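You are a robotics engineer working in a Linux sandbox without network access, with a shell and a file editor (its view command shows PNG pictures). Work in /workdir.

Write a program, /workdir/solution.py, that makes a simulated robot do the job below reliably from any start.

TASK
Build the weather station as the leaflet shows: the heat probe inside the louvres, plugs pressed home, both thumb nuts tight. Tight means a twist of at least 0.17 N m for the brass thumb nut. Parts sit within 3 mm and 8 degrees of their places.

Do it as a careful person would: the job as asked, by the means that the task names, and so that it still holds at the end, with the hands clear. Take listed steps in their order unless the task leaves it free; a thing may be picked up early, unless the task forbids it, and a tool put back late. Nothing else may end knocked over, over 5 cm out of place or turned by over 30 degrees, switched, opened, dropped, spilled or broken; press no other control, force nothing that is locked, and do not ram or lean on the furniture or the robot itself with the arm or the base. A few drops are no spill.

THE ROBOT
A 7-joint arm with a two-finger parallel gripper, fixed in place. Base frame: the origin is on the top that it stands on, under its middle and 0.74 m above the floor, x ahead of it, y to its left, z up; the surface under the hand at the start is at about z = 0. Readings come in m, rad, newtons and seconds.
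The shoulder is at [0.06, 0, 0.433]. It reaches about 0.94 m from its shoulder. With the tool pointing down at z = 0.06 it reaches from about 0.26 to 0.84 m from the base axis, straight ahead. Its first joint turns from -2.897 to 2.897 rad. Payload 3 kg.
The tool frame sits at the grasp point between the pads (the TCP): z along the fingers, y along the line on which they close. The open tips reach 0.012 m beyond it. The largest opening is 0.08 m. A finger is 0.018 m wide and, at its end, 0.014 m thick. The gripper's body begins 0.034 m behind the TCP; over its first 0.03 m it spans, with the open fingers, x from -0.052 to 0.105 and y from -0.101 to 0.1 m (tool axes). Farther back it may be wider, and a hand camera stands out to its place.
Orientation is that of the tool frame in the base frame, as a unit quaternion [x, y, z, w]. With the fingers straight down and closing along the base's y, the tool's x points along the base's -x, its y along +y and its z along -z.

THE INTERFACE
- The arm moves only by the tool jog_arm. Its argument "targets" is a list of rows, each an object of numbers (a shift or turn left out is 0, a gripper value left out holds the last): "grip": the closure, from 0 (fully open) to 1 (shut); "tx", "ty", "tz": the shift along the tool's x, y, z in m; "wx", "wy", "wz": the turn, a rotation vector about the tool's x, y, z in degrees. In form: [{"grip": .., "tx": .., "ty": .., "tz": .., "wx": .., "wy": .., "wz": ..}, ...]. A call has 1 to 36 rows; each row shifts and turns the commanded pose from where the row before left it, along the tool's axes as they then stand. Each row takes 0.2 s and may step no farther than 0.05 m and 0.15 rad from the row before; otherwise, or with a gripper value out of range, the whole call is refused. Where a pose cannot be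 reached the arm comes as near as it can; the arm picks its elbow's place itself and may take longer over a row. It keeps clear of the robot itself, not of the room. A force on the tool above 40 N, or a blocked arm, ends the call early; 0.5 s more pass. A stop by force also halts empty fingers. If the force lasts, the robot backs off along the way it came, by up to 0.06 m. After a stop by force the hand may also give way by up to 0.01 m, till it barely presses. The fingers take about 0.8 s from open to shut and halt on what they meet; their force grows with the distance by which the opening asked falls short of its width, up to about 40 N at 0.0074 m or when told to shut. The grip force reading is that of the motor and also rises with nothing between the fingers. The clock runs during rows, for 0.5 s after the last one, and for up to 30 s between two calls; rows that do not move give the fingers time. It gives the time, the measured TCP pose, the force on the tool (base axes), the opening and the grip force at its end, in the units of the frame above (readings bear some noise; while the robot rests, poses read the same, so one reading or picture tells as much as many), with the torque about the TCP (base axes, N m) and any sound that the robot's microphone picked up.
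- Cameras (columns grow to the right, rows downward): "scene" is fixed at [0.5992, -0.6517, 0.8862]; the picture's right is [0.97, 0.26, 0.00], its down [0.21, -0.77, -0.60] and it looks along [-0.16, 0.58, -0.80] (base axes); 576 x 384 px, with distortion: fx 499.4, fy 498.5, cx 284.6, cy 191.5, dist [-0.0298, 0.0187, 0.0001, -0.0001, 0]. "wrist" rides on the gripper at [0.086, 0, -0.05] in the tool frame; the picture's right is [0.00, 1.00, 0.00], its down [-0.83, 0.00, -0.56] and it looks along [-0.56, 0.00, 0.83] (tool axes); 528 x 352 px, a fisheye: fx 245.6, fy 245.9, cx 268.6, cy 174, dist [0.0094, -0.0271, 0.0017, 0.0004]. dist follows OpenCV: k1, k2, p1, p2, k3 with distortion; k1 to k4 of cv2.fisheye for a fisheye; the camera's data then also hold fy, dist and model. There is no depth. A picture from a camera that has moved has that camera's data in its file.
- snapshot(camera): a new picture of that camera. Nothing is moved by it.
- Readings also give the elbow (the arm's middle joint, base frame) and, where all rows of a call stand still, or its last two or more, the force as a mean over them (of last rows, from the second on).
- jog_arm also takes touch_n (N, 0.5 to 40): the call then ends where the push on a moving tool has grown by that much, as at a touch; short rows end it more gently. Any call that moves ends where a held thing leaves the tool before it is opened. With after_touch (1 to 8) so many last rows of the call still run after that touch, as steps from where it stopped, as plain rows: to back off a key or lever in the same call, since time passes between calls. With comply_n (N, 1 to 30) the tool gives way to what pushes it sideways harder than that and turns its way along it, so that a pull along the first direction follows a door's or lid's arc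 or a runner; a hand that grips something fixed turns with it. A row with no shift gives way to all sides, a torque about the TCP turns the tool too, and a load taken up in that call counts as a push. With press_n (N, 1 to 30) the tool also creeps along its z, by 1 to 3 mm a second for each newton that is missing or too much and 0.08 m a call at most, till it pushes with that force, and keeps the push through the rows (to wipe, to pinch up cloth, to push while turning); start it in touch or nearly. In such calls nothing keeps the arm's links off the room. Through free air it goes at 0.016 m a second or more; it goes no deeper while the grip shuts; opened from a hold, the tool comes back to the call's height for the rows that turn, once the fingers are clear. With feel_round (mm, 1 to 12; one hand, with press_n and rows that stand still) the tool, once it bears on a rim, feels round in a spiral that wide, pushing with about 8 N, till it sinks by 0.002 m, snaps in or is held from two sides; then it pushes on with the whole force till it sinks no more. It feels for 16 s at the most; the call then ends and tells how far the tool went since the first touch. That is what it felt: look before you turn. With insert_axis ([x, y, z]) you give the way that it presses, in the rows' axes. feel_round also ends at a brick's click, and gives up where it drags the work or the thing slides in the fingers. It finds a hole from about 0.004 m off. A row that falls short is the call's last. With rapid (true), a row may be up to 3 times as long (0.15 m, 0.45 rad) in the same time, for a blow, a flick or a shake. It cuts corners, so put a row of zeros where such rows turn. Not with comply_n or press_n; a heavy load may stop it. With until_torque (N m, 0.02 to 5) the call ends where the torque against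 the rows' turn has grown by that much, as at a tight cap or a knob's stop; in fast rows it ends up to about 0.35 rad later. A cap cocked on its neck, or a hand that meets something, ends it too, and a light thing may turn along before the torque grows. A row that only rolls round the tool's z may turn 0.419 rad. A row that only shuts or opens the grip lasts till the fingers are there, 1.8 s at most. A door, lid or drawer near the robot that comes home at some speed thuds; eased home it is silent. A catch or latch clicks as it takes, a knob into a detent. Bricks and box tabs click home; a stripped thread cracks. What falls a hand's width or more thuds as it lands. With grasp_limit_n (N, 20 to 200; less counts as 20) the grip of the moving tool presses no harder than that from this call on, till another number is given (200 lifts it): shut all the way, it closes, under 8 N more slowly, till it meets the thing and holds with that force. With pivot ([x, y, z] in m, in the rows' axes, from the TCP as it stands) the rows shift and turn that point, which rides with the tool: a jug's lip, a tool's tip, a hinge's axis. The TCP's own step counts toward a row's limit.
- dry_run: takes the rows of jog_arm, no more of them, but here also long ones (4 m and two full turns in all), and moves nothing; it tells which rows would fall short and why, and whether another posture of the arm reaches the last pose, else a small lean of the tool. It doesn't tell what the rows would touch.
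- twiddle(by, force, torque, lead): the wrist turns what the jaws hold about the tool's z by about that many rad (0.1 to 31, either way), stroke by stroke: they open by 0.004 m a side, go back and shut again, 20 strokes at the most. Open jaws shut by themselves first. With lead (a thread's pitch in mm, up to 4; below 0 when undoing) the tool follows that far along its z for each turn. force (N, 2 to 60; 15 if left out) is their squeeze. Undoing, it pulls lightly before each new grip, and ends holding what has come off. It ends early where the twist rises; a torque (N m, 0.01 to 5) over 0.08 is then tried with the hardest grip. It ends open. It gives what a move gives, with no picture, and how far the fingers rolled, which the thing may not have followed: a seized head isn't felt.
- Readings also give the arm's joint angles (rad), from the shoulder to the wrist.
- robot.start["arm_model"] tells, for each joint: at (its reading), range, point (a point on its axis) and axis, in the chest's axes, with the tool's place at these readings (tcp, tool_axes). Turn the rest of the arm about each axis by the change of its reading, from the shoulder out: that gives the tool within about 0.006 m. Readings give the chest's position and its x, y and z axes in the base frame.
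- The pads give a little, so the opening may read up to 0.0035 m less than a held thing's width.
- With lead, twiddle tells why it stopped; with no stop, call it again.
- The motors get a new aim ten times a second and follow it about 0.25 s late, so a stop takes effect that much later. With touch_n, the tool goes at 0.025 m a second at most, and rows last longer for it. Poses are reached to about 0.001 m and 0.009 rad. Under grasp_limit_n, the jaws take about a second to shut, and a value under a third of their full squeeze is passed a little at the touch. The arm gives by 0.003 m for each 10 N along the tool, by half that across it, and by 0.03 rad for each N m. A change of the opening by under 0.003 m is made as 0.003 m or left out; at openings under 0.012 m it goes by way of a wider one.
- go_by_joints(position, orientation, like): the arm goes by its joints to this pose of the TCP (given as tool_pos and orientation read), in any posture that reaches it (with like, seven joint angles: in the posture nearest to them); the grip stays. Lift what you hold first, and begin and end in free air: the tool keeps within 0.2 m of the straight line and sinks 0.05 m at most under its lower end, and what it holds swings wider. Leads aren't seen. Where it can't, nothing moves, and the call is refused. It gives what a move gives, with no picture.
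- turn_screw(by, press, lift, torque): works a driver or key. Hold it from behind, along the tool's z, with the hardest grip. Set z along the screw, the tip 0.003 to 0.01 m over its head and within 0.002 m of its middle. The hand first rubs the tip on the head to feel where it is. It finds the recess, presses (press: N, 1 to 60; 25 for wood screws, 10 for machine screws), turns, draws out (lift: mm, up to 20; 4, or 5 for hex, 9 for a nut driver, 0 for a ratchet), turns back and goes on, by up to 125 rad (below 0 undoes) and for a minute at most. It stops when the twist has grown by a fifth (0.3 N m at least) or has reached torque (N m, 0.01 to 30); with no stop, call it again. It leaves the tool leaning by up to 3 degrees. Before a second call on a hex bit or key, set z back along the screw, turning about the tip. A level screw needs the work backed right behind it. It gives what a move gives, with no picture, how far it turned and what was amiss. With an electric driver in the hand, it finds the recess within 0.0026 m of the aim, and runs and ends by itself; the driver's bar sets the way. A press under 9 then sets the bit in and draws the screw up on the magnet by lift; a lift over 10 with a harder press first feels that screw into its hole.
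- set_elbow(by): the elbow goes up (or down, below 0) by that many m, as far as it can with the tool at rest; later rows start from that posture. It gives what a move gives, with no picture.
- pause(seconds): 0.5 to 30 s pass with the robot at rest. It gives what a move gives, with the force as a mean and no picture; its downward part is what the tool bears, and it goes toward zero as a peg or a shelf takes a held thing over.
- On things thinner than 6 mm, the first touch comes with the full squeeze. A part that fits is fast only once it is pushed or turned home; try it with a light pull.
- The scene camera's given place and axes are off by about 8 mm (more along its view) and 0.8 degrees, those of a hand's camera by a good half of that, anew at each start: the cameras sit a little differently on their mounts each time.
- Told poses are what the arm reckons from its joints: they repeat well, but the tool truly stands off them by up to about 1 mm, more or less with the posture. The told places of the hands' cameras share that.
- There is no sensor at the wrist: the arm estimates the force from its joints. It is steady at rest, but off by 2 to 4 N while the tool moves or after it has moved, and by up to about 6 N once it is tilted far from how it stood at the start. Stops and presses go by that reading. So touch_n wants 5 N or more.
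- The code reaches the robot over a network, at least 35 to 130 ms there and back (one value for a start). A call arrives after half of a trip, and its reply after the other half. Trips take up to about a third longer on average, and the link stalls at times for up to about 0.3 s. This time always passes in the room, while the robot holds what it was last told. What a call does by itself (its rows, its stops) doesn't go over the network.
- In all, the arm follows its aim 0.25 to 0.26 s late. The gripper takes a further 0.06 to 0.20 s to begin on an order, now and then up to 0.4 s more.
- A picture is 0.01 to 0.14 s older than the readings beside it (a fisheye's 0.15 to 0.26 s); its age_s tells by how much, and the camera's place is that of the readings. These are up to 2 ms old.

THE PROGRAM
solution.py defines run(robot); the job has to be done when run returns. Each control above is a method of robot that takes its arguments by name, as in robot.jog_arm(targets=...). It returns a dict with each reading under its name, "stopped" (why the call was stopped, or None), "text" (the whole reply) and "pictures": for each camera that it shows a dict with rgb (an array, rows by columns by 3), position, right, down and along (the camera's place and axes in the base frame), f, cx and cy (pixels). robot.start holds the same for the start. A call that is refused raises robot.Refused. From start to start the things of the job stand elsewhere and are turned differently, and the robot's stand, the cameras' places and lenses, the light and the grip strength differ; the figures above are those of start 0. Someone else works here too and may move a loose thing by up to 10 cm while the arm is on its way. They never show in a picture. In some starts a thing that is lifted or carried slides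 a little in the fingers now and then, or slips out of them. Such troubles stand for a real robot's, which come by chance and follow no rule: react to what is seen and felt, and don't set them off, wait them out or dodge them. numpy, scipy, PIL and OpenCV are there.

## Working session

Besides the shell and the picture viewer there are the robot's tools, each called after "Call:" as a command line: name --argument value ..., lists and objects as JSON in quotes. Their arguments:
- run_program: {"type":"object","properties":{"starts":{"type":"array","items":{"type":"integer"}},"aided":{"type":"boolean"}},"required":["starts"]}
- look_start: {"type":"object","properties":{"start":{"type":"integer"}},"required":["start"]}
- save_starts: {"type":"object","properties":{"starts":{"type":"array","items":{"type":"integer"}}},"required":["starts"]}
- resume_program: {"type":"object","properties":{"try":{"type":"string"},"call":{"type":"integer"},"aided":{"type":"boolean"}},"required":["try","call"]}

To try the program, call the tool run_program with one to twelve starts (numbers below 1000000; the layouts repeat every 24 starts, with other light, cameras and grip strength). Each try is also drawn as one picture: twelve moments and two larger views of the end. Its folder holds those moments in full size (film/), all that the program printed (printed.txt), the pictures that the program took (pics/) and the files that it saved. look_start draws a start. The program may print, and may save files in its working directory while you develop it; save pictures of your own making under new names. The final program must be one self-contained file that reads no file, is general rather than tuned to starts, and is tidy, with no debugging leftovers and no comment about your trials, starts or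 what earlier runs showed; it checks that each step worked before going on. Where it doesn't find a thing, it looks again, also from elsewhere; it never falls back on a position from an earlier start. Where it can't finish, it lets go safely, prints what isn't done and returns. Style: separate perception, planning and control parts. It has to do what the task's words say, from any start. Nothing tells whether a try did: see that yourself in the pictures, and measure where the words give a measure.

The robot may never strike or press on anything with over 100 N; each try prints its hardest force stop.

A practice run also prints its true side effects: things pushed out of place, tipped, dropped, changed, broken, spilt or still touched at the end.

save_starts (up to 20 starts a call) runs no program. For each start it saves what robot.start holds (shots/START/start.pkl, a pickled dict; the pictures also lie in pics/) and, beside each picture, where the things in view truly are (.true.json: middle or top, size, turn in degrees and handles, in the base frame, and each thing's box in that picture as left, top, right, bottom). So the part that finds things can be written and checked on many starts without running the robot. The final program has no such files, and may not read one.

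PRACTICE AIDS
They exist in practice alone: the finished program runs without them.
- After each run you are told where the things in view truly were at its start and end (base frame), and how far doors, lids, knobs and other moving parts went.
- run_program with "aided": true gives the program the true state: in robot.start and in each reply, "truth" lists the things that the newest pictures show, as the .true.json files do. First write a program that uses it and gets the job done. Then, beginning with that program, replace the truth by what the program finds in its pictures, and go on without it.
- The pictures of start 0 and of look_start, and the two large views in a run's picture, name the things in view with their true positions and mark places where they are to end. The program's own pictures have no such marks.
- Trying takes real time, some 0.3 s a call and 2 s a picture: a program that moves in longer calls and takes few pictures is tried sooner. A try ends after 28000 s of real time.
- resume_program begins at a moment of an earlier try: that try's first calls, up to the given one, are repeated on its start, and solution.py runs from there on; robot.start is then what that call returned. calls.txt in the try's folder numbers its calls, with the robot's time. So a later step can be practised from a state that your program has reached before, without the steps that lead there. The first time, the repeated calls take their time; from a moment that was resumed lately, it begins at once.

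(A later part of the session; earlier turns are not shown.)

```bash
cd /workdir && cat src/s3*.py
```

```text
# ======================================================================================
# Perception
# ======================================================================================

# Each paint's colour in even, white light, and how widely its brightness varies (as a logarithm).
PAINTS = {
    "mat": (110, 120, 124, 0.13), "table": (183, 172, 153, 0.13), "slate": (95, 98, 104, 0.2),
    "white": (222, 214, 203, 0.2), "black": (52, 53, 54, 0.4), "steel": (125, 121, 116, 0.55),
    "brass": (135, 107, 48, 0.45), "yellow": (158, 125, 45, 0.3), "orange": (122, 78, 50, 0.3),
    "red": (95, 35, 33, 0.3), "beige": (125, 105, 68, 0.3), "green": (50, 112, 70, 0.3),
    "blue": (52, 74, 115, 0.3), "navy": (58, 65, 98, 0.4), "purple": (97, 64, 126, 0.35),
}
DARK_LEVEL = 12.0
EDGE_BIAS = 0.25


def tones_of(rgb):
    """Colours as the logarithms of their brightness and of two ratios between the channels."""
    logs = np.log(np.asarray(rgb, np.float32) + DARK_LEVEL)
    return logs @ np.float32([[1 / 3, 0.707, 0.408], [1 / 3, -0.707, 0.408], [1 / 3, 0, -0.816]])


def paint_match(tones, paint):
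    """From 0 to 1, how well these tones suit the paint.  Glints and blur wash strong colours out."""
    *rgb, spread = PAINTS[paint]
    tone = tones_of(rgb)
    strength, (a, b) = norm(tone[1:]), unit(tone[1:])
    grain = 0.04 * spread + 1 / np.exp(tone[0])
    sigmas = np.array([spread, np.hypot(grain, min(spread, 0.3) * strength), np.hypot(grain, 0.07 * strength)])
    scaled = (tones - tone) @ np.float32(np.array([[1, 0, 0], [0, a, -b], [0, b, a]]) / sigmas)
    return np.exp(-scaled[..., 0] ** 2 / 2) / (1 + (scaled[..., 1] ** 2 + scaled[..., 2] ** 2) / 7) ** 3


def blurred(image, sigma):
    return cv2.GaussianBlur(np.asarray(image, np.float32), (0, 0), sigma)


def sample(image, pixels, method=cv2.INTER_LINEAR):
    """The image's values at a list or a table of pixels; zero outside it."""
    pixels = np.asarray(pixels, np.float32)
    if not pixels.size:
        return np.zeros(pixels.shape[:-1] + image.shape[2:], image.dtype)
    values = cv2.remap(image, pixels.reshape(len(pixels), -1, 2), None, method)
    return values.reshape(pixels.shape[:-1] + image.shape[2:])


def doubled(directions):
    """Unit vectors at twice the angle, so that opposite directions become the same."""
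    x, y = directions[..., 0], directions[..., 1]
    return np.stack([x * x - y * y, 2 * x * y], -1) / (x * x + y * y + 1e-20)[..., None]


class Camera:
    """The wrist camera's lens and where it sits on the tool."""

    def __init__(self, data, tool):
        self.size = np.array(data["rgb"].shape[1::-1])
        self.focus, self.middle = np.float32([data["f"], data["fy"]]), np.float32([data["cx"], data["cy"]])
        self.fisheye = data["model"] == "fisheye"
        self.bends = np.float32(data["dist"])[[3, 2, 1, 0] if self.fisheye else [4, 1, 0]]
        self.told_mount = self.mount = inverse(tool) @ self.told_pose(data)
        self.gains = np.ones(3, np.float32)

    @staticmethod
    def told_pose(data):
        pose = shift(data["position"])
        left, _, right = np.linalg.svd(np.array([data["right"], data["down"], data["along"]]).T)
        pose[:3, :3] = left @ right
        return pose

    def bent(self, angles):
        slopes = angles if self.fisheye else np.tan(np.minimum(angles, 1.2))
        return slopes * (1 + slopes ** 2 * np.polyval(self.bends, np.minimum(slopes ** 2, 2)))

    def pixels(self, points):
        across = np.sqrt(points[..., 0] ** 2 + points[..., 1] ** 2) + 1e-12
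        scale = self.bent(np.arctan2(across, points[..., 2])) / across
        return points[..., :2] * scale[..., None] * self.focus + self.middle

    @cached_property
    def rays(self):
        flat = (np.stack(np.meshgrid(*map(np.arange, self.size)), -1) - self.middle) / self.focus
        table = np.linspace(0, 1.4, 500)
        angles = np.interp(norm(flat), self.bent(table), table)[..., None]
        return np.float32(np.concatenate([unit(flat) * np.sin(angles), np.cos(angles)], -1))


class Picture:
    """One picture and the maps of colours and edges that are drawn from it."""

    def __init__(self, camera, data, gap, mat=None, held=None):
        self.camera, self.data, self.rgb, self.gap, self.mat = camera, data, data["rgb"], gap, mat
        self.tool = camera.told_pose(data) @ inverse(camera.told_mount)
        self.load = [held.at(self.tool @ held.pose)] if held else []
        self.paint_maps = {}

    def renewed(self, mat):
        """The picture as it is read with the camera's latest data and with the mat in this place."""
        return Picture(self.camera, self.data, self.gap, mat)

    def in_hand(self):
        """The picture in the tool's frame, where a held thing stands still."""
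        usable, picture = self.usable, self.renewed(self.mat.at(inverse(self.tool) @ self.mat.pose))
        picture.tool, picture.usable = np.eye(4), usable
        return picture

    @property
    def pose(self):
        return self.tool @ self.camera.mount

    def pixels(self, points):
        return self.camera.pixels(apply(inverse(self.pose).astype(points.dtype), points))

    def covered(self, shape, pose):
        """A mask of the pixels that a shape in this pose fills."""
        view, rays = inverse(pose) @ self.pose, self.camera.rays[1::3, 1::3]
        hidden = shape.hides(view[:3, 3], apply(view, 2 * rays.reshape(-1, 3)))
        return cv2.resize(np.uint8(hidden).reshape(rays.shape[:2]), tuple(self.camera.size)) > 0

    @cached_property
    def usable(self):
        """1 where the picture shows the room, 0 on the robot and outside the lens's circle."""
        mask = (self.camera.rays[..., 2] > np.cos(1.04)) & ~self.covered(STAND.shape, np.eye(4))
        mask &= ~self.covered(Shape(hand_shape(round(self.gap / MM)).solids[:7]), self.tool)
        return np.float32(cv2.erode(np.uint8(mask), np.ones((7, 7)), borderValue=0))

    @cached_property
    def sharp(self):
        return blurred(self.rgb, 0.6)

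    @cached_property
    def grain(self):
        """The usual step between neighbouring pixels where there is no edge."""
        return max(np.median(norm(self.sharp[:, 1:] - self.sharp[:, :-1])[self.usable[:, 1:] > 0]), 1.0)

    @cached_property
    def edge_map(self):
        """The doubled direction of the edge at each pixel, as long as the edge is distinct."""
        smooth = blurred(self.rgb, 0.9)
        right, down = (cv2.Sobel(smooth, -1, *order, scale=1 / 8) for order in ((1, 0), (0, 1)))
        rr, rd, dd = (np.einsum("ijk,ijk->ij", a, b) for a, b in ((right, right), (right, down), (down, down)))
        scale = np.maximum(rr + dd, 0.5 * cv2.dilate(rr + dd, np.ones((3, 3)))) + 6 + self.grain ** 2
        return np.stack([dd - rr, -2 * rd], -1) * (self.usable / scale)[..., None]

    @cached_property
    def soft_edge_map(self):
        return blurred(self.edge_map, 1.6)

    def grounds(self):
        """Masks of where the mat and the table would show if nothing lay on them."""
        pose = np.float32(inverse(self.mat.pose) @ self.pose)
        rays = self.camera.rays @ pose[:3, :3].T
        spots = pose[:2, 3] + rays[..., :2] * ((pose[2, 3] - MAT_TOP / 2) / np.maximum(-rays[..., 2:], 1e-3))
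        outside = np.maximum(np.abs(spots[..., 0]) - MAT_SIZE[0] / 2, np.abs(spots[..., 1]) - MAT_SIZE[1] / 2)
        in_front = (spots[..., 1] < 0) & (np.abs(spots[..., 0]) < MAT_SIZE[0] / 2) & (outside < 0.2)
        return {"mat": outside < 6 * MM, "table": outside > -6 * MM, "open table": (outside > 0) & in_front}

    @cached_property
    def tones(self):
        """The tones with the colour cast and the broad shadows taken out."""
        tones = tones_of(blurred(self.rgb, 1.0) * self.camera.gains)
        grounds = self.grounds()
        on_mat, on_table = (grounds[name][::4, ::4] for name in ("mat", "open table"))
        excess = tones[::4, ::4] - np.where(on_mat[..., None], *tones_of([PAINTS["mat"][:3], PAINTS["table"][:3]]))
        plain = np.exp(-(norm(excess[..., 1:]) / 0.03) ** 2) * self.usable[::4, ::4] * (0.2 + (on_mat | on_table))
        light = np.sum(plain * excess[..., 0]) / (plain.sum() + 1e-6)
        for sigma, tolerance in ((12, 0.6), (6, 0.3), (4, 0.2)):
            weight = plain * np.exp(-((excess[..., 0] - light) / tolerance) ** 2)
            light = light + blurred(weight * (excess[..., 0] - light), sigma) / (blurred(weight, sigma) + 0.02)
        tones[..., 0] -= cv2.resize(np.float32(light), tuple(self.camera.size))
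        return tones

    @cached_property
    def ground_match(self):
        grounds = self.grounds()
        return np.maximum(*(paint_match(self.tones, name) * grounds[name] for name in ("mat", "table")))

    def paint_map(self, paint):
        """From 1 where a pixel surely shows this paint to -1 where it surely does not."""
        if paint not in self.paint_maps:
            match = paint_match(self.tones, paint)
            self.paint_maps[paint] = (2.1 * match / (match + 2 * self.ground_match + 0.05) - 1) * self.usable
        return self.paint_maps[paint]


def balance_colours(picture):
    """Sets the camera's gains so that mat and table show in their known colours."""
    grounds, smooth = picture.grounds(), blurred(picture.rgb, 1.5)
    fair = (picture.usable > 0) & (smooth.max(-1) < 245)
    ratios = np.vstack([np.log(PAINTS[paint][:3] / (smooth[grounds[name] & fair] + 1))
                        for paint, name in (("mat", "mat"), ("table", "open table"))])
    casts = ratios - ratios.mean(1, keepdims=True)
    cast = np.median(casts, 0)
    for _ in range(5):
        cast = np.average(casts, 0, np.exp(-(norm(casts - cast) / 0.025) ** 2))
    picture.camera.gains = np.float32(np.exp(cast + np.median(ratios.mean(1))))


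def find_mat(pictures):
    """The mat, as the oblong on the table that is bluer than what lies around it, or None."""
    cell, count = 8 * MM, 280
    ticks = (np.arange(count) - count / 2) * cell
    table = np.stack(np.meshgrid(ticks, ticks, [MAT_TOP]), -1)[:, :, 0]
    blueness = np.zeros((count, count), np.float32)
    for picture in pictures:
        logs = np.log(blurred(picture.rgb, 1.5) + 2)
        blue = logs[..., 2] - logs[..., 0]
        blue -= np.percentile(blue[picture.usable > 0], 40)
        blueness += sample(np.float32(np.clip((blue - 0.12) / 0.1, -1, 1) * picture.usable), picture.pixels(table))
    blueness = np.clip(blueness, -1, 1)
    best, mat = 0.2, None
    for heading in np.arange(0, 180, 1.5):
        spun = cv2.warpAffine(blueness, cv2.getRotationMatrix2D((count / 2, count / 2), heading, 1), (count, count))
        _, score, _, (column, row) = cv2.minMaxLoc(cv2.blur(spun, tuple(np.int32(MAT_SIZE / cell) | 1)))
        if score > best:
            facing = turn(Z * np.pi * (ticks[row] < 0))
            best, mat = score, Thing(MAT, turn(Z * heading * DEG) @ shift(ticks[column], ticks[row], 0) @ facing)
    return mat


class Sight:
    """The edges and the skin of a thing that one picture should show, with other things in the way."""

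    def __init__(self, thing, picture, others=()):
        self.thing, self.picture = thing, picture
        others = list(others) + picture.load
        eye, centre = picture.pose[:3, 3], thing.centre
        self.eye = apply(inverse(thing.pose), eye)
        offsets = np.reshape([other.centre - eye for other in others], (-1, 3))
        aside = norm(np.cross(offsets, unit(centre - eye)))
        self.others = [other for other, gap in zip(others, aside) if gap < other.shape.radius + thing.shape.radius]

    def unhidden(self, columns):
        room = apply(self.thing.pose, columns[0])
        shown = np.flatnonzero(sample(self.picture.usable, self.picture.pixels(room)) > 0.9)
        for other in self.others:
            back = inverse(other.pose)
            shown = shown[~other.shape.hides(apply(back, self.picture.pose[:3, 3]), apply(back, room[shown]))]
        return [column[shown] for column in columns]

    @cached_property
    def marks(self):
        return self.unhidden(self.thing.shape.marks_seen(self.eye))

    @cached_property
    def patches(self):
        return self.unhidden(self.thing.shape.patches_seen(self.eye, 150))

    def pixels(self, poses, points):
        seen = np.float32(inverse(self.picture.pose) @ poses)
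        return self.picture.camera.pixels(np.float32(points) @ seen[:, :3, :3].transpose(0, 2, 1) + seen[:, None, :3, 3])

    @cached_property
    def length(self):
        """The length of the edges in view, in pixels."""
        points, spans, _ = self.marks
        poses = self.thing.pose[None]
        return float(norm(self.pixels(poses, points + spans) - self.pixels(poses, points)).sum())

    def edge_likeness(self, poses, soft=False):
        points, spans, _ = (column[::len(column) // 200 + 1] for column in self.marks)
        pixels = self.pixels(poses, points)
        stretches = self.pixels(poses, points + spans) - pixels
        found = sample(self.picture.soft_edge_map if soft else self.picture.edge_map, pixels)
        lengths = norm(stretches)
        return np.einsum("nmi,nmi,nm->n", found, doubled(stretches), lengths) / (lengths.sum(1) + 1)

    def paint_likeness(self, poses):
        points, paints, weights = self.patches
        pixels = self.pixels(poses, points)
        return sum((sample(self.picture.paint_map(paint), pixels[:, paints == paint]) @ weights[paints == paint]
                    for paint in np.unique(paints)), np.zeros(len(poses))) / (weights.sum() + 0.5)

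    def edge_misses(self, reach):
        """For each mark: how far off the nearest edge is (px), a weight, and how the mark moves across itself.

        It moves with the six ways to nudge the pose, with a swelling outline and with bright areas that spread.
        """
        picture, pose = self.picture, self.thing.pose
        points, spans, outward = self.marks
        pixels, ahead, *probes = picture.pixels(apply(pose, [points, points + spans] + [
            points + 1e-5 * axis for axis in (X, Y, Z)]))
        along = unit(ahead - pixels)
        across = along[:, ::-1] * [-1, 1]
        offsets = np.arange(-reach - 1, reach + 1.1, 0.5)
        line = pixels[:, None] + offsets[:, None] * across[:, None]
        profile = sum(sample(picture.sharp, line + side * along[:, None], cv2.INTER_CUBIC) for side in (-1.2, 0, 1.2))
        changes = (profile[:, 2:] - profile[:, :-2]) / 3
        steps = norm(changes)
        before, step, after = steps[:, :-2], steps[:, 1:-1], steps[:, 2:]
        appeal = ((step >= before) & (step > after) & (step > 1.5 + picture.grain)) * step / (step + 10)
        appeal = appeal * np.exp(-0.5 * (offsets[2:-2] / (0.6 * reach)) ** 2)
        best = np.arange(len(points)), appeal.argmax(1)
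        before, step, after = before[best], step[best], after[best]
        misses = offsets[2:-2][best[1]] + np.clip(0.25 * (after - before) / (2 * step - before - after + 1e-6), -1, 1)
        weights = (appeal[best] > 0) * step ** 2 / (step ** 2 + 64) * np.minimum(norm(ahead - pixels) / 3, 1)
        slopes = np.stack([np.sum((probe - pixels) * across, 1) / 1e-5 for probe in probes], 1)
        return misses, weights, np.c_[slopes, np.cross(points - self.thing.shape.centre, slopes),
                                      np.sign(np.sum(slopes * outward, 1)), np.sign(changes[:, 1:-1][best].sum(1))]

    def equations(self, reach):
        """The normal equations for the nudge that lays the marks on the picture's edges."""
        misses, weights, slopes = self.edge_misses(reach)
        weighted = slopes * (4 * weights / (1 + (misses / (0.25 * reach)) ** 2))[:, None]
        system = weighted.T @ np.c_[slopes, misses]
        system -= system[:, 6:8] @ np.linalg.solve(system[6:, 6:8] + np.eye(2) / EDGE_BIAS ** 2, system[6:])
        return system[:6, :6], system[:6, 8]


def sights_of(thing, pictures, others=()):
    sights = [Sight(thing, picture, others) for picture in pictures]
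    return [sight for sight in sights if sight.length > 15]


def likeness(thing, pictures, others=()):
    """How well the pictures bear out the thing's edges and its paints: each up to 1, less if little of it shows."""
    sights, poses = sights_of(thing, pictures, others), thing.pose[None]
    total = sum((sight.length * np.r_[sight.edge_likeness(poses), sight.paint_likeness(poses)] for sight in sights),
                np.zeros(2))
    return total / np.hypot(sum(sight.length for sight in sights), 150)


def doubt(shifts, turns):
    """Standard errors of a pose, as a matrix whose columns are independent ways to be wrong."""
    return np.diag(np.r_[np.broadcast_to(shifts, 3) * MM, np.broadcast_to(turns, 3) * DEG])


def climb(thing, pictures, spread, others=(), rounds=4, tries=200):
    """Shakes a rough pose within the spread and keeps what looks most like the pictures."""
    chance, centre = np.random.default_rng(0), thing.shape.centre
    for number in range(rounds):
        steps = chance.normal(size=(tries, spread.shape[1])) @ spread.T * 0.65 ** number
        steps[0] = 0
        poses = np.tile(np.eye(4), (tries, 1, 1))
        poses[:, :3, :3] = Rotation.from_rotvec(steps[:, 3:]).as_matrix()
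        poses[:, :3, 3] = centre + steps[:, :3] - poses[:, :3, :3] @ centre
        poses = thing.pose @ poses
        scores = np.zeros(tries)
        for sight in sights_of(thing, pictures, others):
            scores += sight.length * (sight.edge_likeness(poses, soft=True) + 0.3 * sight.paint_likeness(poses))
        thing = thing.at(poses[scores.argmax()])
    return thing


def fit(thing, pictures, spread, others=(), reaches=(5, 4, 3, 2, 2), expected=None):
    """Lays the thing's edges on those in the pictures, given that it is within the spread of its expected pose."""
    expected, centre = thing.pose if expected is None else expected, thing.shape.centre
    stiffness = np.linalg.inv(spread @ spread.T)
    for reach in reaches:
        matrix, pull = stiffness.copy(), -stiffness @ step_between(expected, thing.pose, centre)
        for sight in sights_of(thing, pictures, others):
            more_matrix, more_pull = sight.equations(reach)
            matrix, pull = matrix + more_matrix, pull + more_pull
        thing = thing.at(nudged(thing.pose, np.linalg.solve(matrix, pull), centre))
    return thing


def find_base(mat, pictures):
    """The base, or None.  The mat's ends are often unclear, so it is looked for all along the mat."""
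    bases = [climb(Thing(BASE, mat.pose @ shift(X * along) @ BASE_ON_MAT), pictures, doubt((16, 14, 3), (0.01, 0.01, 2)),
                   rounds=3, tries=1500) for along in np.arange(-0.16, 0.17, 0.04)]
    base = max(bases, key=lambda base: likeness(base, pictures)[0])
    base = fit(climb(base, pictures, doubt(3, 0.6)), pictures, doubt(6, 1))
    return base if likeness(base, pictures)[0] > 0.35 else None


def calibrate(camera, things, pictures):
    """Corrects the camera's mount so that all pictures agree about where the things are.

    Each thing is first fitted to each picture alone.  Then the mount, the things' poses and a
    small error of the arm for each picture are chosen to explain those fits.
    """
    records = []
    for (view, picture), (index, thing) in itertools.product(enumerate(pictures), enumerate(things)):
        others = [other for other in things if other is not thing]
        if in_view(thing, picture) > 0.8:
            alone = climb(thing, [picture], doubt(4, 0.7), others, rounds=5)
            alone = fit(alone, [picture], doubt(8, 2), others)
            if likeness(alone, [picture], others)[0] > 0.35:
                root = np.linalg.cholesky(Sight(alone, picture, others).equations(2)[0] + np.eye(6)).T
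                records.append((view, index, inverse(picture.pose) @ alone.pose, root))

    def unpacked(values):
        steps = values.reshape(-1, 6)
        return (nudged(camera.told_mount, steps[0], 0 * X),
                [nudged(thing.pose, step, thing.shape.centre) for thing, step in zip(things, steps[1:])],
                [nudged(picture.tool, step, 0 * X) for picture, step in zip(pictures, steps[1 + len(things):])])

    def residuals(values):
        mount, poses, tools = unpacked(values)
        return np.concatenate([values / sigmas] + [
            root @ step_between(tools[view] @ mount @ seen, poses[index], things[index].shape.centre)
            for view, index, seen, root in records])

    sigmas = np.concatenate([doubt(5, 0.6).diagonal()] + [doubt(20, 5).diagonal()] * len(things)
                            + [doubt(0.25, 0.04).diagonal()] * len(pictures))
    camera.mount, poses, _ = unpacked(least_squares(residuals, 0 * sigmas, x_scale=sigmas, loss="soft_l1").x)
    for thing, pose in zip(things, poses):
        thing.pose = pose
    return len(records)


def in_view(thing, picture):
    """The share of the thing that lies in the picture's usable part."""
    return sample(picture.usable, picture.pixels(apply(thing.pose, thing.shape.cloud[::7]))).mean()


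class Ballot:
    """Pools what pictures say about each small cell of the space over a piece of the table.

    A cell keeps its paint or its edge only if the pictures agree about it, which they do on real
    surfaces.  Stencils of a part that are slid through the cells then tell where it may lie.
    """
    CELL = np.array([3, 3, 7]) * MM
    CHANNELS = [paint for paint in PAINTS if paint not in ("mat", "table")] + ["edge along", "edge aslant"]

    def __init__(self, pictures, frame, half_size, lifts=1):
        self.pictures, self.lifts = pictures, lifts
        self.frame = frame @ shift(-half_size[0], -half_size[1], MAT_TOP)
        self.counts = np.r_[np.int32(2 * np.asarray(half_size) / self.CELL[:2]), 9 + lifts]
        indices = np.indices(self.counts).reshape(3, self.counts[0], -1).transpose(1, 2, 0)
        self.cells = np.float32(apply(self.frame, indices * self.CELL))
        self.votes = np.zeros((len(self.CHANNELS),) + self.cells.shape[:2], np.float32)
        total = 0.2
        for picture in pictures:
            pixels = picture.pixels(self.cells)
            weight = np.minimum(0.25 / norm(self.cells - np.float32(picture.pose[:3, 3])), 1.3) ** 3
            for votes, paint in zip(self.votes, self.CHANNELS[:-2]):
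                votes += weight * sample(picture.paint_map(paint), pixels)
            edges = sample(picture.soft_edge_map, pixels)
            x, y = (way.reshape(pixels.shape) for way in np.gradient(pixels.reshape(*self.counts, 2), axis=(0, 1)))
            for votes, (way, cross) in zip(self.votes[-2:], ((x, y), (x + y, x - y))):
                votes += weight * np.einsum("ijk,ijk->ij", edges, doubled(way) - doubled(cross)) / 2
            total = total + weight * sample(picture.usable, pixels)
        self.votes /= total

    def strike_out(self, thing):
        """Takes back the votes that a known thing accounts for."""
        rows, columns = np.nonzero(norm(self.cells - np.float32(thing.centre)) < thing.shape.radius + 4 * MM)
        inside = thing.shape.distance(apply(inverse(thing.pose), self.cells[rows, columns])) < 4 * MM
        self.votes[:-2, rows[inside], columns[inside]] = -0.3
        self.votes[-2:, rows[inside], columns[inside]] = 0

    @classmethod
    @lru_cache(maxsize=100)
    def stencils(cls, kind, group, number):
        """For each heading of a part that rests in this way: its pose, and cells, channels and weights to look at."""
        shape, lying = kind.shape, kind.rests[group][number]
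        foot = apply(lying, shape.corners)[:, 2].min() + 2 * MM
        lying = shift(-apply(lying, shape.centre) * [1, 1, 0] - Z * foot) @ lying
        eye = apply(inverse(lying), [0.01, 0.02, 50])
        skin, paints, _ = shape.patches_seen(eye, 160, least=-0.1)
        marks, spans, _ = shape.marks_seen(eye)
        lengths = np.cumsum(norm(spans @ lying[:2, :3].T))
        chosen = np.searchsorted(lengths, np.linspace(0, lengths[-1], 70, endpoint=False))
        names, which, counts = np.unique(paints, return_inverse=True, return_counts=True)
        channels = np.r_[np.array([cls.CHANNELS.index(name) for name in names])[which],
                         len(cls.CHANNELS) - np.repeat([2, 1], len(chosen))]
        shares = counts[which] ** -0.5
        sweep = 2 * np.pi / (kind.symmetry if abs(lying[2, 2]) > 0.999 else 1)
        stencils = []
        for heading in np.linspace(0, sweep, int(sweep * shape.radius / (4 * MM)) + 1, endpoint=False):
            pose = turn(Z * heading) @ lying
            cells = np.int32(np.round(apply(pose, np.vstack([skin, marks[chosen], marks[chosen]])) / cls.CELL))
            ways = doubled(spans[chosen] @ pose[:2, :3].T).T.ravel()
            weights = np.float32(np.r_[0.6 * shares / shares.sum(), 2 * ways / len(chosen)])
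            stencils.append((pose, cells, channels, weights))
        return stencils

    def offsets(self, cells, channels):
        across, along, layers = self.counts
        return ((channels * across + cells[:, 0]) * along + cells[:, 1]) * layers + np.clip(cells[:, 2], 0, 9)

    def tally(self, spots, offsets, weights):
        return self.votes.take(np.int32(spots)[:, None] + np.int32(offsets), mode="clip") @ weights

    def guesses(self, kind, group, count):
        """The likeliest poses of a part of this kind that rests in one of these ways, unlike each other."""
        rim = int(0.8 * kind.shape.radius / self.CELL[0])
        spots = np.arange(self.counts.prod()).reshape(self.counts)[rim:-rim, rim:-rim, :self.lifts].ravel()
        rests = [self.stencils(kind, group, number) for number in range(len(kind.rests[group]))]

        def likeliest(spots, stencils, keep):
            _, cells, channels, weights = map(np.concatenate, zip(*stencils))
            few = np.random.default_rng(0).permutation(len(cells))[:300]
            return spots[np.argsort(-self.tally(spots, self.offsets(cells[few], channels[few]), weights[few]))[:keep]]

        spots = likeliest(spots, sum(rests, []), 6000) if rests else spots
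        entries, guesses = [], []
        for stencils in rests:
            likely = likeliest(spots, stencils, 1200)
            for pose, cells, channels, weights in stencils:
                scores = self.tally(likely, self.offsets(cells, channels), weights)
                entries += [(scores[k], likely[k], pose) for k in np.argsort(-scores)[:200 // len(stencils) + 3]]
        for _, spot, pose in sorted(entries, key=lambda entry: -entry[0])[:200]:
            pose = self.frame @ shift(np.unravel_index(spot, self.counts) * self.CELL) @ pose
            if all(guess.off(pose) > 9 * MM + 0.1 * kind.shape.radius for guess in guesses):
                guesses.append(Thing(kind, pose))
                if len(guesses) == count:
                    break
        return guesses


def heights_over_ground(points, overhang):
    """For points in the mat's frame, with the mat taken to be so much larger."""
    return points[:, 2] - MAT_TOP * np.all(np.abs(points[:, :2]) < MAT_SIZE / 2 + overhang, 1)


def height_over_ground(thing, mat):
    return heights_over_ground(apply(inverse(mat.pose) @ thing.pose, thing.shape.corners), -2 * MM).min()


def overlap(thing, others):
    """The share of a thing's skin that would lie in or on other things."""
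    points = apply(thing.pose, thing.shape.cloud)
    return sum(np.mean(other.shape.distance(apply(inverse(other.pose), points)) < 0.5 * MM) for other in others
               if norm(other.centre - thing.centre) < other.shape.radius + thing.shape.radius)


def nearest_pictures(thing, pictures, count=4):
    showing = [picture for picture in pictures if in_view(thing, picture) > 0.6]
    return sorted(showing, key=lambda picture: norm(picture.pose[:3, 3] - thing.centre))[:count]


def merit(thing, pictures, others):
    """How believable a find is: it has to look right, and not sink into the ground or into other things."""
    edges, paints = likeness(thing, pictures, others)
    sunk = max(-height_over_ground(thing, pictures[0].mat) / MM - 3, 0)
    return edges * (1 + 0.5 * paints) + 0.1 * paints - 2 * max(overlap(thing, others) - 0.2, 0) - 0.05 * sunk


def slack(thing, settled=False):
    """How far off a guess tends to be.  If the thing has settled on level ground, its tilt is known."""
    swing = min(5 * MM / thing.shape.radius / DEG, 12)
    spread = doubt((2, 2, 1), (0.2, 0.2, swing)) if settled else doubt(2, swing)
    return np.kron(np.eye(2), thing.pose[:3, :3].T) @ spread


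def sharpen(thing, pictures, others, settled=False):
    """The pose that a rough guess comes to when it is fitted to the pictures."""
    spread = slack(thing, settled)
    return fit(climb(thing, pictures, spread, others), pictures, 2 * spread, others, (4, 3, 2, 2), thing.pose)


def find(kind, ballot, others, groups=("upright", "stable", "leaning")):
    """The best match in the ballot for a part of this kind, and its merit; plainer ways to lie are preferred."""
    rough, finds = [], [(0, None)]
    for group in groups:
        settled = group in ("upright", "stable")
        for guess in ballot.guesses(kind, group, 6):
            height = height_over_ground(guess, ballot.pictures[0].mat)
            guess.pose[2, 3] -= height * (height < 6 * MM)
            pictures = nearest_pictures(guess, ballot.pictures)
            if pictures and overlap(guess, others) < 0.4:
                guess = climb(guess, pictures, slack(guess, settled), others, rounds=2, tries=100)
                rough.append((merit(guess, pictures, others) + 0.1 * (not settled), guess, pictures, settled))
    for _, thing, pictures, settled in sorted(rough, key=lambda entry: -entry[0])[:4]:
        for level in (True, False)[not settled:]:
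            thing = sharpen(thing, pictures, others, level)
            oddness = 0.03 * (not level) + 0.03 * (tilt_of(thing.pose) > 45 * DEG)
            finds.append((merit(thing, pictures, others) - oddness, thing))
    return max(finds, key=lambda entry: entry[0])
```

```bash
cd /workdir && cat src/s4*.py src/s5*.py
```

```text
# ======================================================================================
# Planning
# ======================================================================================

DOWN = np.diag([-1.0, 1, -1, 1])
PAD_MIDDLE = 2.5 * MM
FAR = 20 * MM
RELEASE = 7 * MM
SLIDE_COST = 1 / (40 * MM)


class Setback(Exception):
    """A step has not worked; the job may try it again."""


def lean_of(tool):
    return np.pi - tilt_of(tool)


def split_turn(tool):
    """The tool's heading if it pointed straight down, and the least turn that leans it from there."""
    lean = turn_onto(-Z, tool[:3, 2])
    return heading_of(inverse(lean) @ tool @ DOWN), rotvec_of(lean)


def even_steps(poses, length, angle):
    """The way through the poses, without the first one, in steps no longer than these."""
    steps = []
    for a, b in zip(poses, poses[1:]):
        count = int(max(norm(b[:3, 3] - a[:3, 3]) / length, angle_between(a, b) / angle)) + 1
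        steps += [blend(a, b, (k + 1) / count) for k in range(count)]
    return steps


class Kinematics:
    """The arm's chain of joints, used to foresee whether and how comfortably poses are reached."""

    def __init__(self, start):
        model, chest = start["arm_model"], np.array(start["chest position"])
        self.zero, self.limits = np.array(model["at"]), np.array(model["range"]).T
        self.points, self.axes = np.array(model["point"]) + chest, unit(model["axis"])
        self.tool = shift(model["tcp"] + chest)
        self.tool[:3, :3] = Rotation.from_matrix(np.transpose(model["tool_axes"])).as_matrix()
        self.shoulder = self.points[0]
        self.twists = np.zeros((7, 4, 4))
        self.twists[:, :3, :3] = np.cross(np.eye(3), self.axes[:, None])
        self.twists[:, :3, 3] = np.cross(self.points, self.axes)

    def forward(self, joints):
        """For rows of joint angles: the tool's pose, and a point on each joint's axis and its direction."""
        angles = (joints - self.zero)[..., None, None]
        links = np.eye(4) + np.sin(angles) * self.twists + (1 - np.cos(angles)) * (self.twists @ self.twists)
        for joint in range(1, 7):
            links[:, joint] = links[:, joint - 1] @ links[:, joint]
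        turned_points, axes = (np.einsum("njab,jb->nja", links[..., :3, :3], rows) for rows in (self.points, self.axes))
        return links[:, 6] @ self.tool, turned_points + links[..., :3, 3], axes

    def solve(self, tools, joints, rounds):
        """Moves rows of joint angles the shortest way to the poses; gives them and how far they fall short."""
        for _ in range(rounds):
            poses, points, axes = self.forward(joints)
            turns = Rotation.from_matrix(tools[:, :3, :3] @ poses[:, :3, :3].transpose(0, 2, 1)).as_rotvec()
            errors = np.hstack([tools[:, :3, 3] - poses[:, :3, 3], 0.3 * turns])
            if norm(errors).max() < 0.3 * MM:
                break
            rates = np.concatenate([np.cross(axes, poses[:, None, :3, 3] - points), 0.3 * axes], 2)
            steps = (rates @ np.linalg.solve(rates.transpose(0, 2, 1) @ rates + 5e-4 * np.eye(6), errors[..., None]))[..., 0]
            steps *= 0.3 / np.maximum(np.abs(steps).max(1, keepdims=True), 0.3)
            joints = np.clip(joints + steps, self.limits[0] + 0.06, self.limits[1] - 0.06)
        return joints, norm(errors)

    def bearing(self, point):
        return np.arctan2(point[1] - self.shoulder[1], point[0] - self.shoulder[0])

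    def distance(self, point):
        return norm(point[:2] - self.shoulder[:2])

    def strains(self, tools, room):
        """For each pose how awkward it is to reach; infinite if it is out of reach."""
        tools, middle = np.array(tools), self.limits[:, 6].mean()
        seeds = [[self.bearing(tool[:3, 3]), 0.4, 0, 2.2, 0, 0.6,
                  middle + wrap(self.bearing(tool[:3, 3]) - split_turn(tool)[0] - middle)] for tool in tools]
        joints, short = self.solve(tools, np.array(seeds), 50)
        margins = np.minimum(joints - self.limits[0], self.limits[1] - joints)
        stretch = np.exp((0.55 - joints[:, 3]) / 0.15)
        strain = 2 * (np.exp(-margins / 0.14).sum(1) + stretch) + 0.1 * (joints[:, 2] ** 2 + joints[:, 4] ** 2)
        return np.where((short < MM) & self.forearm_clear(joints, room), strain + 0.02 * joints[:, 6] ** 2, np.inf)

    def forearm_clear(self, joints, room):
        points = self.forward(joints)[1]
        beads = points[:, 5, None] + np.linspace(0, 1, 7)[:, None] * (points[:, 3] - points[:, 5])[:, None]
        return np.minimum(room.tree.query(beads, distance_upper_bound=0.1)[0], beads[..., 2]).min(1) > 0.085

    def follows(self, tools, joints, room):
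        """Whether the arm can pass through these poses from this posture."""
        postures = [joints[None]]
        for tool in tools:
            joints, short = self.solve(tool[None], postures[-1], 25)
            if short[0] > MM:
                return False
            postures.append(joints)
        return self.forearm_clear(np.vstack(postures)[len(postures) // 4:], room).all()


class Room:
    """The things that the hand and its load have to keep clear of."""

    def __init__(self, mat, things):
        self.mat = mat
        self.points = np.vstack([apply(thing.pose, thing.shape.cloud) for thing in things])
        self.tree = cKDTree(self.points)
        self.columns = np.float32(self.points.T.copy())

    def gaps(self, shape, pose):
        """How far each solid of a shape in this pose is from the things and the ground, up to FAR."""
        def within(columns, corners):
            low, high = np.float32(corners.min(0) - FAR), np.float32(corners.max(0) + FAR)
            for axis in (2, 1, 0):
                columns = columns.compress((columns[axis] > low[axis]) & (columns[axis] < high[axis]), 1)
            return columns

        back, on_mat = np.float32(inverse(pose)), inverse(self.mat.pose) @ pose
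        near = within(back[:3, :3] @ self.columns + back[:3, 3:], shape.corners)
        most = min(WALL_Y - apply(on_mat, shape.corners)[:, 1].max(), FAR)
        return np.array([min(solid.distance(within(near, solid.corners).T).min(initial=most) if near.size else most,
                             heights_over_ground(apply(on_mat, solid.corners), 3 * MM).min())
                         for solid in shape.solids])

    def clearance(self, tool, gap, held=None):
        least = self.gaps(hand_shape(round(gap / MM)), tool).min()
        return min(least, self.gaps(held.shape, tool @ held.pose).min()) if held else least

    def crowding(self, tool, gap, way):
        """What it costs to bring the hand to this pose from that way; infinite if it would touch."""
        hand, gaps = hand_shape(round(gap / MM)), FAR
        for back in (0, 10, 25, 50):
            gaps = np.minimum(gaps, self.gaps(hand, shift(way * back * MM) @ tool))
            if gaps.min() < 0.8 * MM:
                return np.inf
        return 1.5 * np.exp(-gaps[:6].min() / (2 * MM)) + 3 * np.exp(-gaps[6:].min() / (4 * MM))

    def shortfall(self, tool, gap, height):
        """How far over this pose the hand has to halt when it comes down from that height."""
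        while height > 0:
            free = self.clearance(shift(Z * height) @ tool, gap) - 3.5 * MM
            if free < 0.7 * MM:
                break
            height -= free
        return max(height, 0)


@dataclass(frozen=True, eq=False)
class Grasp:
    """The tool's pose in a part's frame, and the part's width between the pads."""
    tool: np.ndarray
    width: float
    cost: float


@dataclass(frozen=True, eq=False)
class Transfer:
    """How a part is taken and where it is set down."""
    grasp: Grasp
    opening: float
    goal: np.ndarray
    cost: float


@lru_cache(maxsize=None)
def grasps_of(kind):
    grasps = []
    for pinch in kind.pinches:
        hands = [hand_shape(pinch.width + spare) for spare in (1.4, 12)]
        for heading, flip, pitch in itertools.product(pinch.headings, (-90, 90), range(-180, 180, 10)):
            tool = (shift(np.array(pinch.point) * MM) @ turn(Z * (heading + flip) * DEG) @ turn(Y * pitch * DEG)
                    @ DOWN @ shift(-Z * PAD_MIDDLE))
            cloud = apply(inverse(tool), kind.shape.cloud)
            gaps = np.min([[solid.distance(cloud).min() for solid in hand.solids[:10]] for hand in hands], 0)
            if gaps[:2].min() > 0.3 * MM and gaps[2:].min() > 2 * MM:
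                grasps.append(Grasp(tool, pinch.width * MM, pinch.cost + np.exp(-gaps[2:].min() / (3 * MM))))
    return grasps


def lean_cost(tool):
    """A leaning tool is worse than an upright one, above all with the camera on its low side."""
    return 0.3 * (lean_of(tool) / (30 * DEG)) ** 2 + 2.5 * min(tool[2, 0], 0) ** 2


def plan_transfers(thing, goals, room, kinematics, slide=0):
    """Ways to take the thing and to set it down in one of the goal poses, best first.

    A thing that is guided to its goal may be let go early, to slide so far at the most.
    """
    def key(tool, width):
        return np.int32(np.round(np.r_[tool.ravel(), width] * 2000 + 0.123)).tobytes()

    def taking(tool, width):
        return min((room.crowding(tool, width + spare, -tool[:3, 2]) + extra, width + spare)
                   for spare, extra in ((12 * MM, 0), (6 * MM, 0.4)))

    def setting(tool, width):
        if not slide:
            return room.crowding(tool, width + RELEASE, Z), 0
        height = room.shortfall(tool, width + RELEASE, slide + 50 * MM)
        return height * SLIDE_COST if height < slide else np.inf, height

    def rated(pairs, rate):
        unique = {key(*pair): pair for pair in pairs if lean_of(pair[0]) < 92 * DEG}
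        ratings = {name: rate(*pair) for name, pair in unique.items()}
        names = [name for name in unique if ratings[name][0] < np.inf]
        strains = kinematics.strains([unique[name][0] for name in names], room) if names else []
        return {name: (ratings[name][0] + strain + lean_cost(unique[name][0]), ratings[name][1])
                for name, strain in zip(names, strains) if strain < np.inf}

    takes = rated([(thing.pose @ grasp.tool, grasp.width) for grasp in grasps_of(thing.kind)], taking)
    grasps = [grasp for grasp in grasps_of(thing.kind) if key(thing.pose @ grasp.tool, grasp.width) in takes]
    sets = rated([(goal @ grasp.tool, grasp.width) for grasp in grasps for goal in goals], setting)
    transfers = []
    for grasp in grasps:
        take_cost, opening = takes[key(thing.pose @ grasp.tool, grasp.width)]
        for goal in goals:
            set_cost, _ = sets.get(key(goal @ grasp.tool, grasp.width), (np.inf, 0))
            if set_cost < np.inf:
                transfers.append(Transfer(grasp, opening, goal, grasp.cost + take_cost + set_cost))
    return sorted(transfers, key=lambda transfer: transfer.cost)


def plan_route(start, end, joints, gap, held, room, kinematics):
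    """Poses that lead from start to end with hand and load in the clear, or None."""
    def clear(poses, margin):
        return all(room.clearance(pose, gap, held) > margin for pose in even_steps(poses, 15 * MM, 0.15))

    def reachable(poses):
        return kinematics.follows(even_steps(poses, 50 * MM, 0.25), joints, room)

    def raised(tool, height):
        distance = kinematics.distance(tool[:3, 3])
        rise = max(height - tool[2, 3], 0)
        outward = np.clip(np.clip(distance, 0.3, 0.72) - distance, -rise, rise)
        return shift(turn(Z * kinematics.bearing(tool[:3, 3]))[:3, :3] @ [outward, 0, rise]) @ tool

    def swing(a, b, extra_turns):
        ends = [np.r_[kinematics.bearing(tool[:3, 3]), kinematics.distance(tool[:3, 3]), tool[2, 3],
                      np.hstack(split_turn(tool))] for tool in (a, b)]
        ends[1][3] = ends[0][3] + wrap(ends[1][3] - ends[0][3]) + extra_turns * 2 * np.pi
        return [shift(kinematics.shoulder * [1, 1, 0] + [distance * np.cos(bearing), distance * np.sin(bearing), z])
                @ turn(lean) @ turn(Z * heading) @ DOWN for bearing, distance, z, heading, *lean
                in np.linspace(*ends, 2 + int(np.abs(ends[1] - ends[0])[[0, 3]] @ [2, 1]))]

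    margins = [min(room.clearance(pose, gap, held) - MM, 12 * MM) for pose in (start, end)]
    if norm(end[:3, 3] - start[:3, 3]) < 0.12 and angle_between(start, end) < 0.7:
        if clear([start, end], min(margins)) and reachable([start, end]):
            return [end]
    for height in np.arange(0.09, 0.42, 0.025):
        up, over = raised(start, height), raised(end, height)
        if clear([start, up], min(margins[0], MM)) and clear([over, end], min(margins[1], MM)):
            for extra_turns in (0, -1, 1):
                way = swing(up, over, extra_turns)
                if clear(way, 15 * MM) and reachable([start] + way + [end]):
                    return way + [end]
    return None


def viewpoint(camera, target, heading, dip, distance):
    """The tool pose from which the camera looks at the target along this heading, so steeply down."""
    along = np.array([np.cos(heading) * np.cos(dip), np.sin(heading) * np.cos(dip), -np.sin(dip)])
    right = np.array([-np.sin(heading), np.cos(heading), 0])
    eye = shift(target - along * distance)
    eye[:3, :3] = np.c_[right, np.cross(along, right), along]
    return eye @ inverse(camera.mount)


def plan_views(camera, target, swing, dip, distance, room, kinematics):
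    """Free and reachable tool poses near the wanted view, best first.  The swing counts from the arm's bearing."""
    changes = np.array(list(itertools.product((0, -25, 25), (0, -12, 12, -24, 24, 36), (0, 0.04, 0.09, 0.16))))
    tools = [viewpoint(camera, target, kinematics.bearing(target) + (swing + more_swing) * DEG,
                       (dip + more_dip) * DEG, distance + more) for more_swing, more_dip, more in changes]
    costs = kinematics.strains(tools, room) + np.abs(changes) @ [0.012, 0.015, 8]
    return (tools[k] for k in np.argsort(costs) if costs[k] < np.inf and room.clearance(tools[k], 0.08) > 18 * MM)


# ======================================================================================
# Control
# ======================================================================================

WIDEST = 80 * MM
TOUCH = 8.0


def row_of(step):
    values = np.r_[step[:3, 3], rotvec_of(step) / DEG].round(6)
    return {name: float(value) for name, value in zip(("tx", "ty", "tz", "wx", "wy", "wz"), values) if value}


def closure_of(gap):
    return float(np.clip(1 - gap / WIDEST, 0, 1))


class Arm:
    """Moves the robot.  It keeps the latest readings, the pose last asked for and, in the tool's frame, what is held."""

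    def __init__(self, robot):
        self.robot, self.reading, self.held = robot, robot.start, None
        self.aim = self.tool
        self.kinematics = Kinematics(robot.start)
        self.camera = Camera(robot.start["pictures"]["wrist"], self.tool)

    @property
    def tool(self):
        return placed(turn(Rotation.from_quat(self.reading["orientation"]).as_rotvec()), self.reading["tool_pos"])

    @property
    def joints(self):
        return np.array(self.reading["joint angles"])

    @property
    def gap(self):
        return self.reading["finger_gap"]

    @property
    def force(self):
        return np.array(self.reading.get("mean force", self.reading["ft_force"]))

    def jog(self, steps, still=0, opening=None, **options):
        """Takes the aim through these poses, one to a row, and tells whether all rows ran."""
        rows = [row_of(inverse(a) @ b) for a, b in zip([self.aim] + steps, steps)] + [{} for _ in range(still)]
        if opening is not None:
            rows[0]["grip"] = closure_of(opening)
        for first in range(0, len(rows), 36):
            self.reading = self.robot.jog_arm(targets=rows[first:first + 36], **options)
            if self.reading["stopped"]:
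                self.aim = self.tool
                return False
        self.aim = steps[-1] if steps else self.aim
        return True

    def travel(self, poses, pace=1.0, opening=None):
        """Goes through free air, and makes up for what the arm falls short of the last pose."""
        for _ in range(3):
            self.aim = self.tool
            if not self.jog(even_steps([self.aim] + poses, pace * 45 * MM, pace * 0.14), 2, opening):
                raise Setback("the move was stopped: " + self.reading["stopped"])
            poses, pace, miss = poses[-1:], 0.3, norm(self.tool[:3, 3] - poses[-1][:3, 3])
            if miss > 25 * MM:
                raise Setback("the arm fell short")
            if miss < 2 * MM:
                break

    def settle(self, pose):
        """Brings the tool exactly to a pose that it has almost reached."""
        for _ in range(3):
            if norm(self.tool[:3, 3] - pose[:3, 3]) < 0.2 * MM and angle_between(self.tool, pose) < 0.2 * DEG:
                break
            self.aim = self.tool
            self.jog(even_steps([self.aim, pose], 5 * MM, 0.05), 1)

    def creep(self, pose, touch=TOUCH):
        """Goes slowly toward the pose, and tells whether it got there without touching anything."""
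        return self.jog(even_steps([self.aim, pose], 5 * MM, 0.05), 2, touch_n=touch)

    def set_gap(self, gap):
        self.jog([], 1, gap)

    def snapshot(self):
        return self.robot.snapshot(camera="wrist")["pictures"]["wrist"]
```

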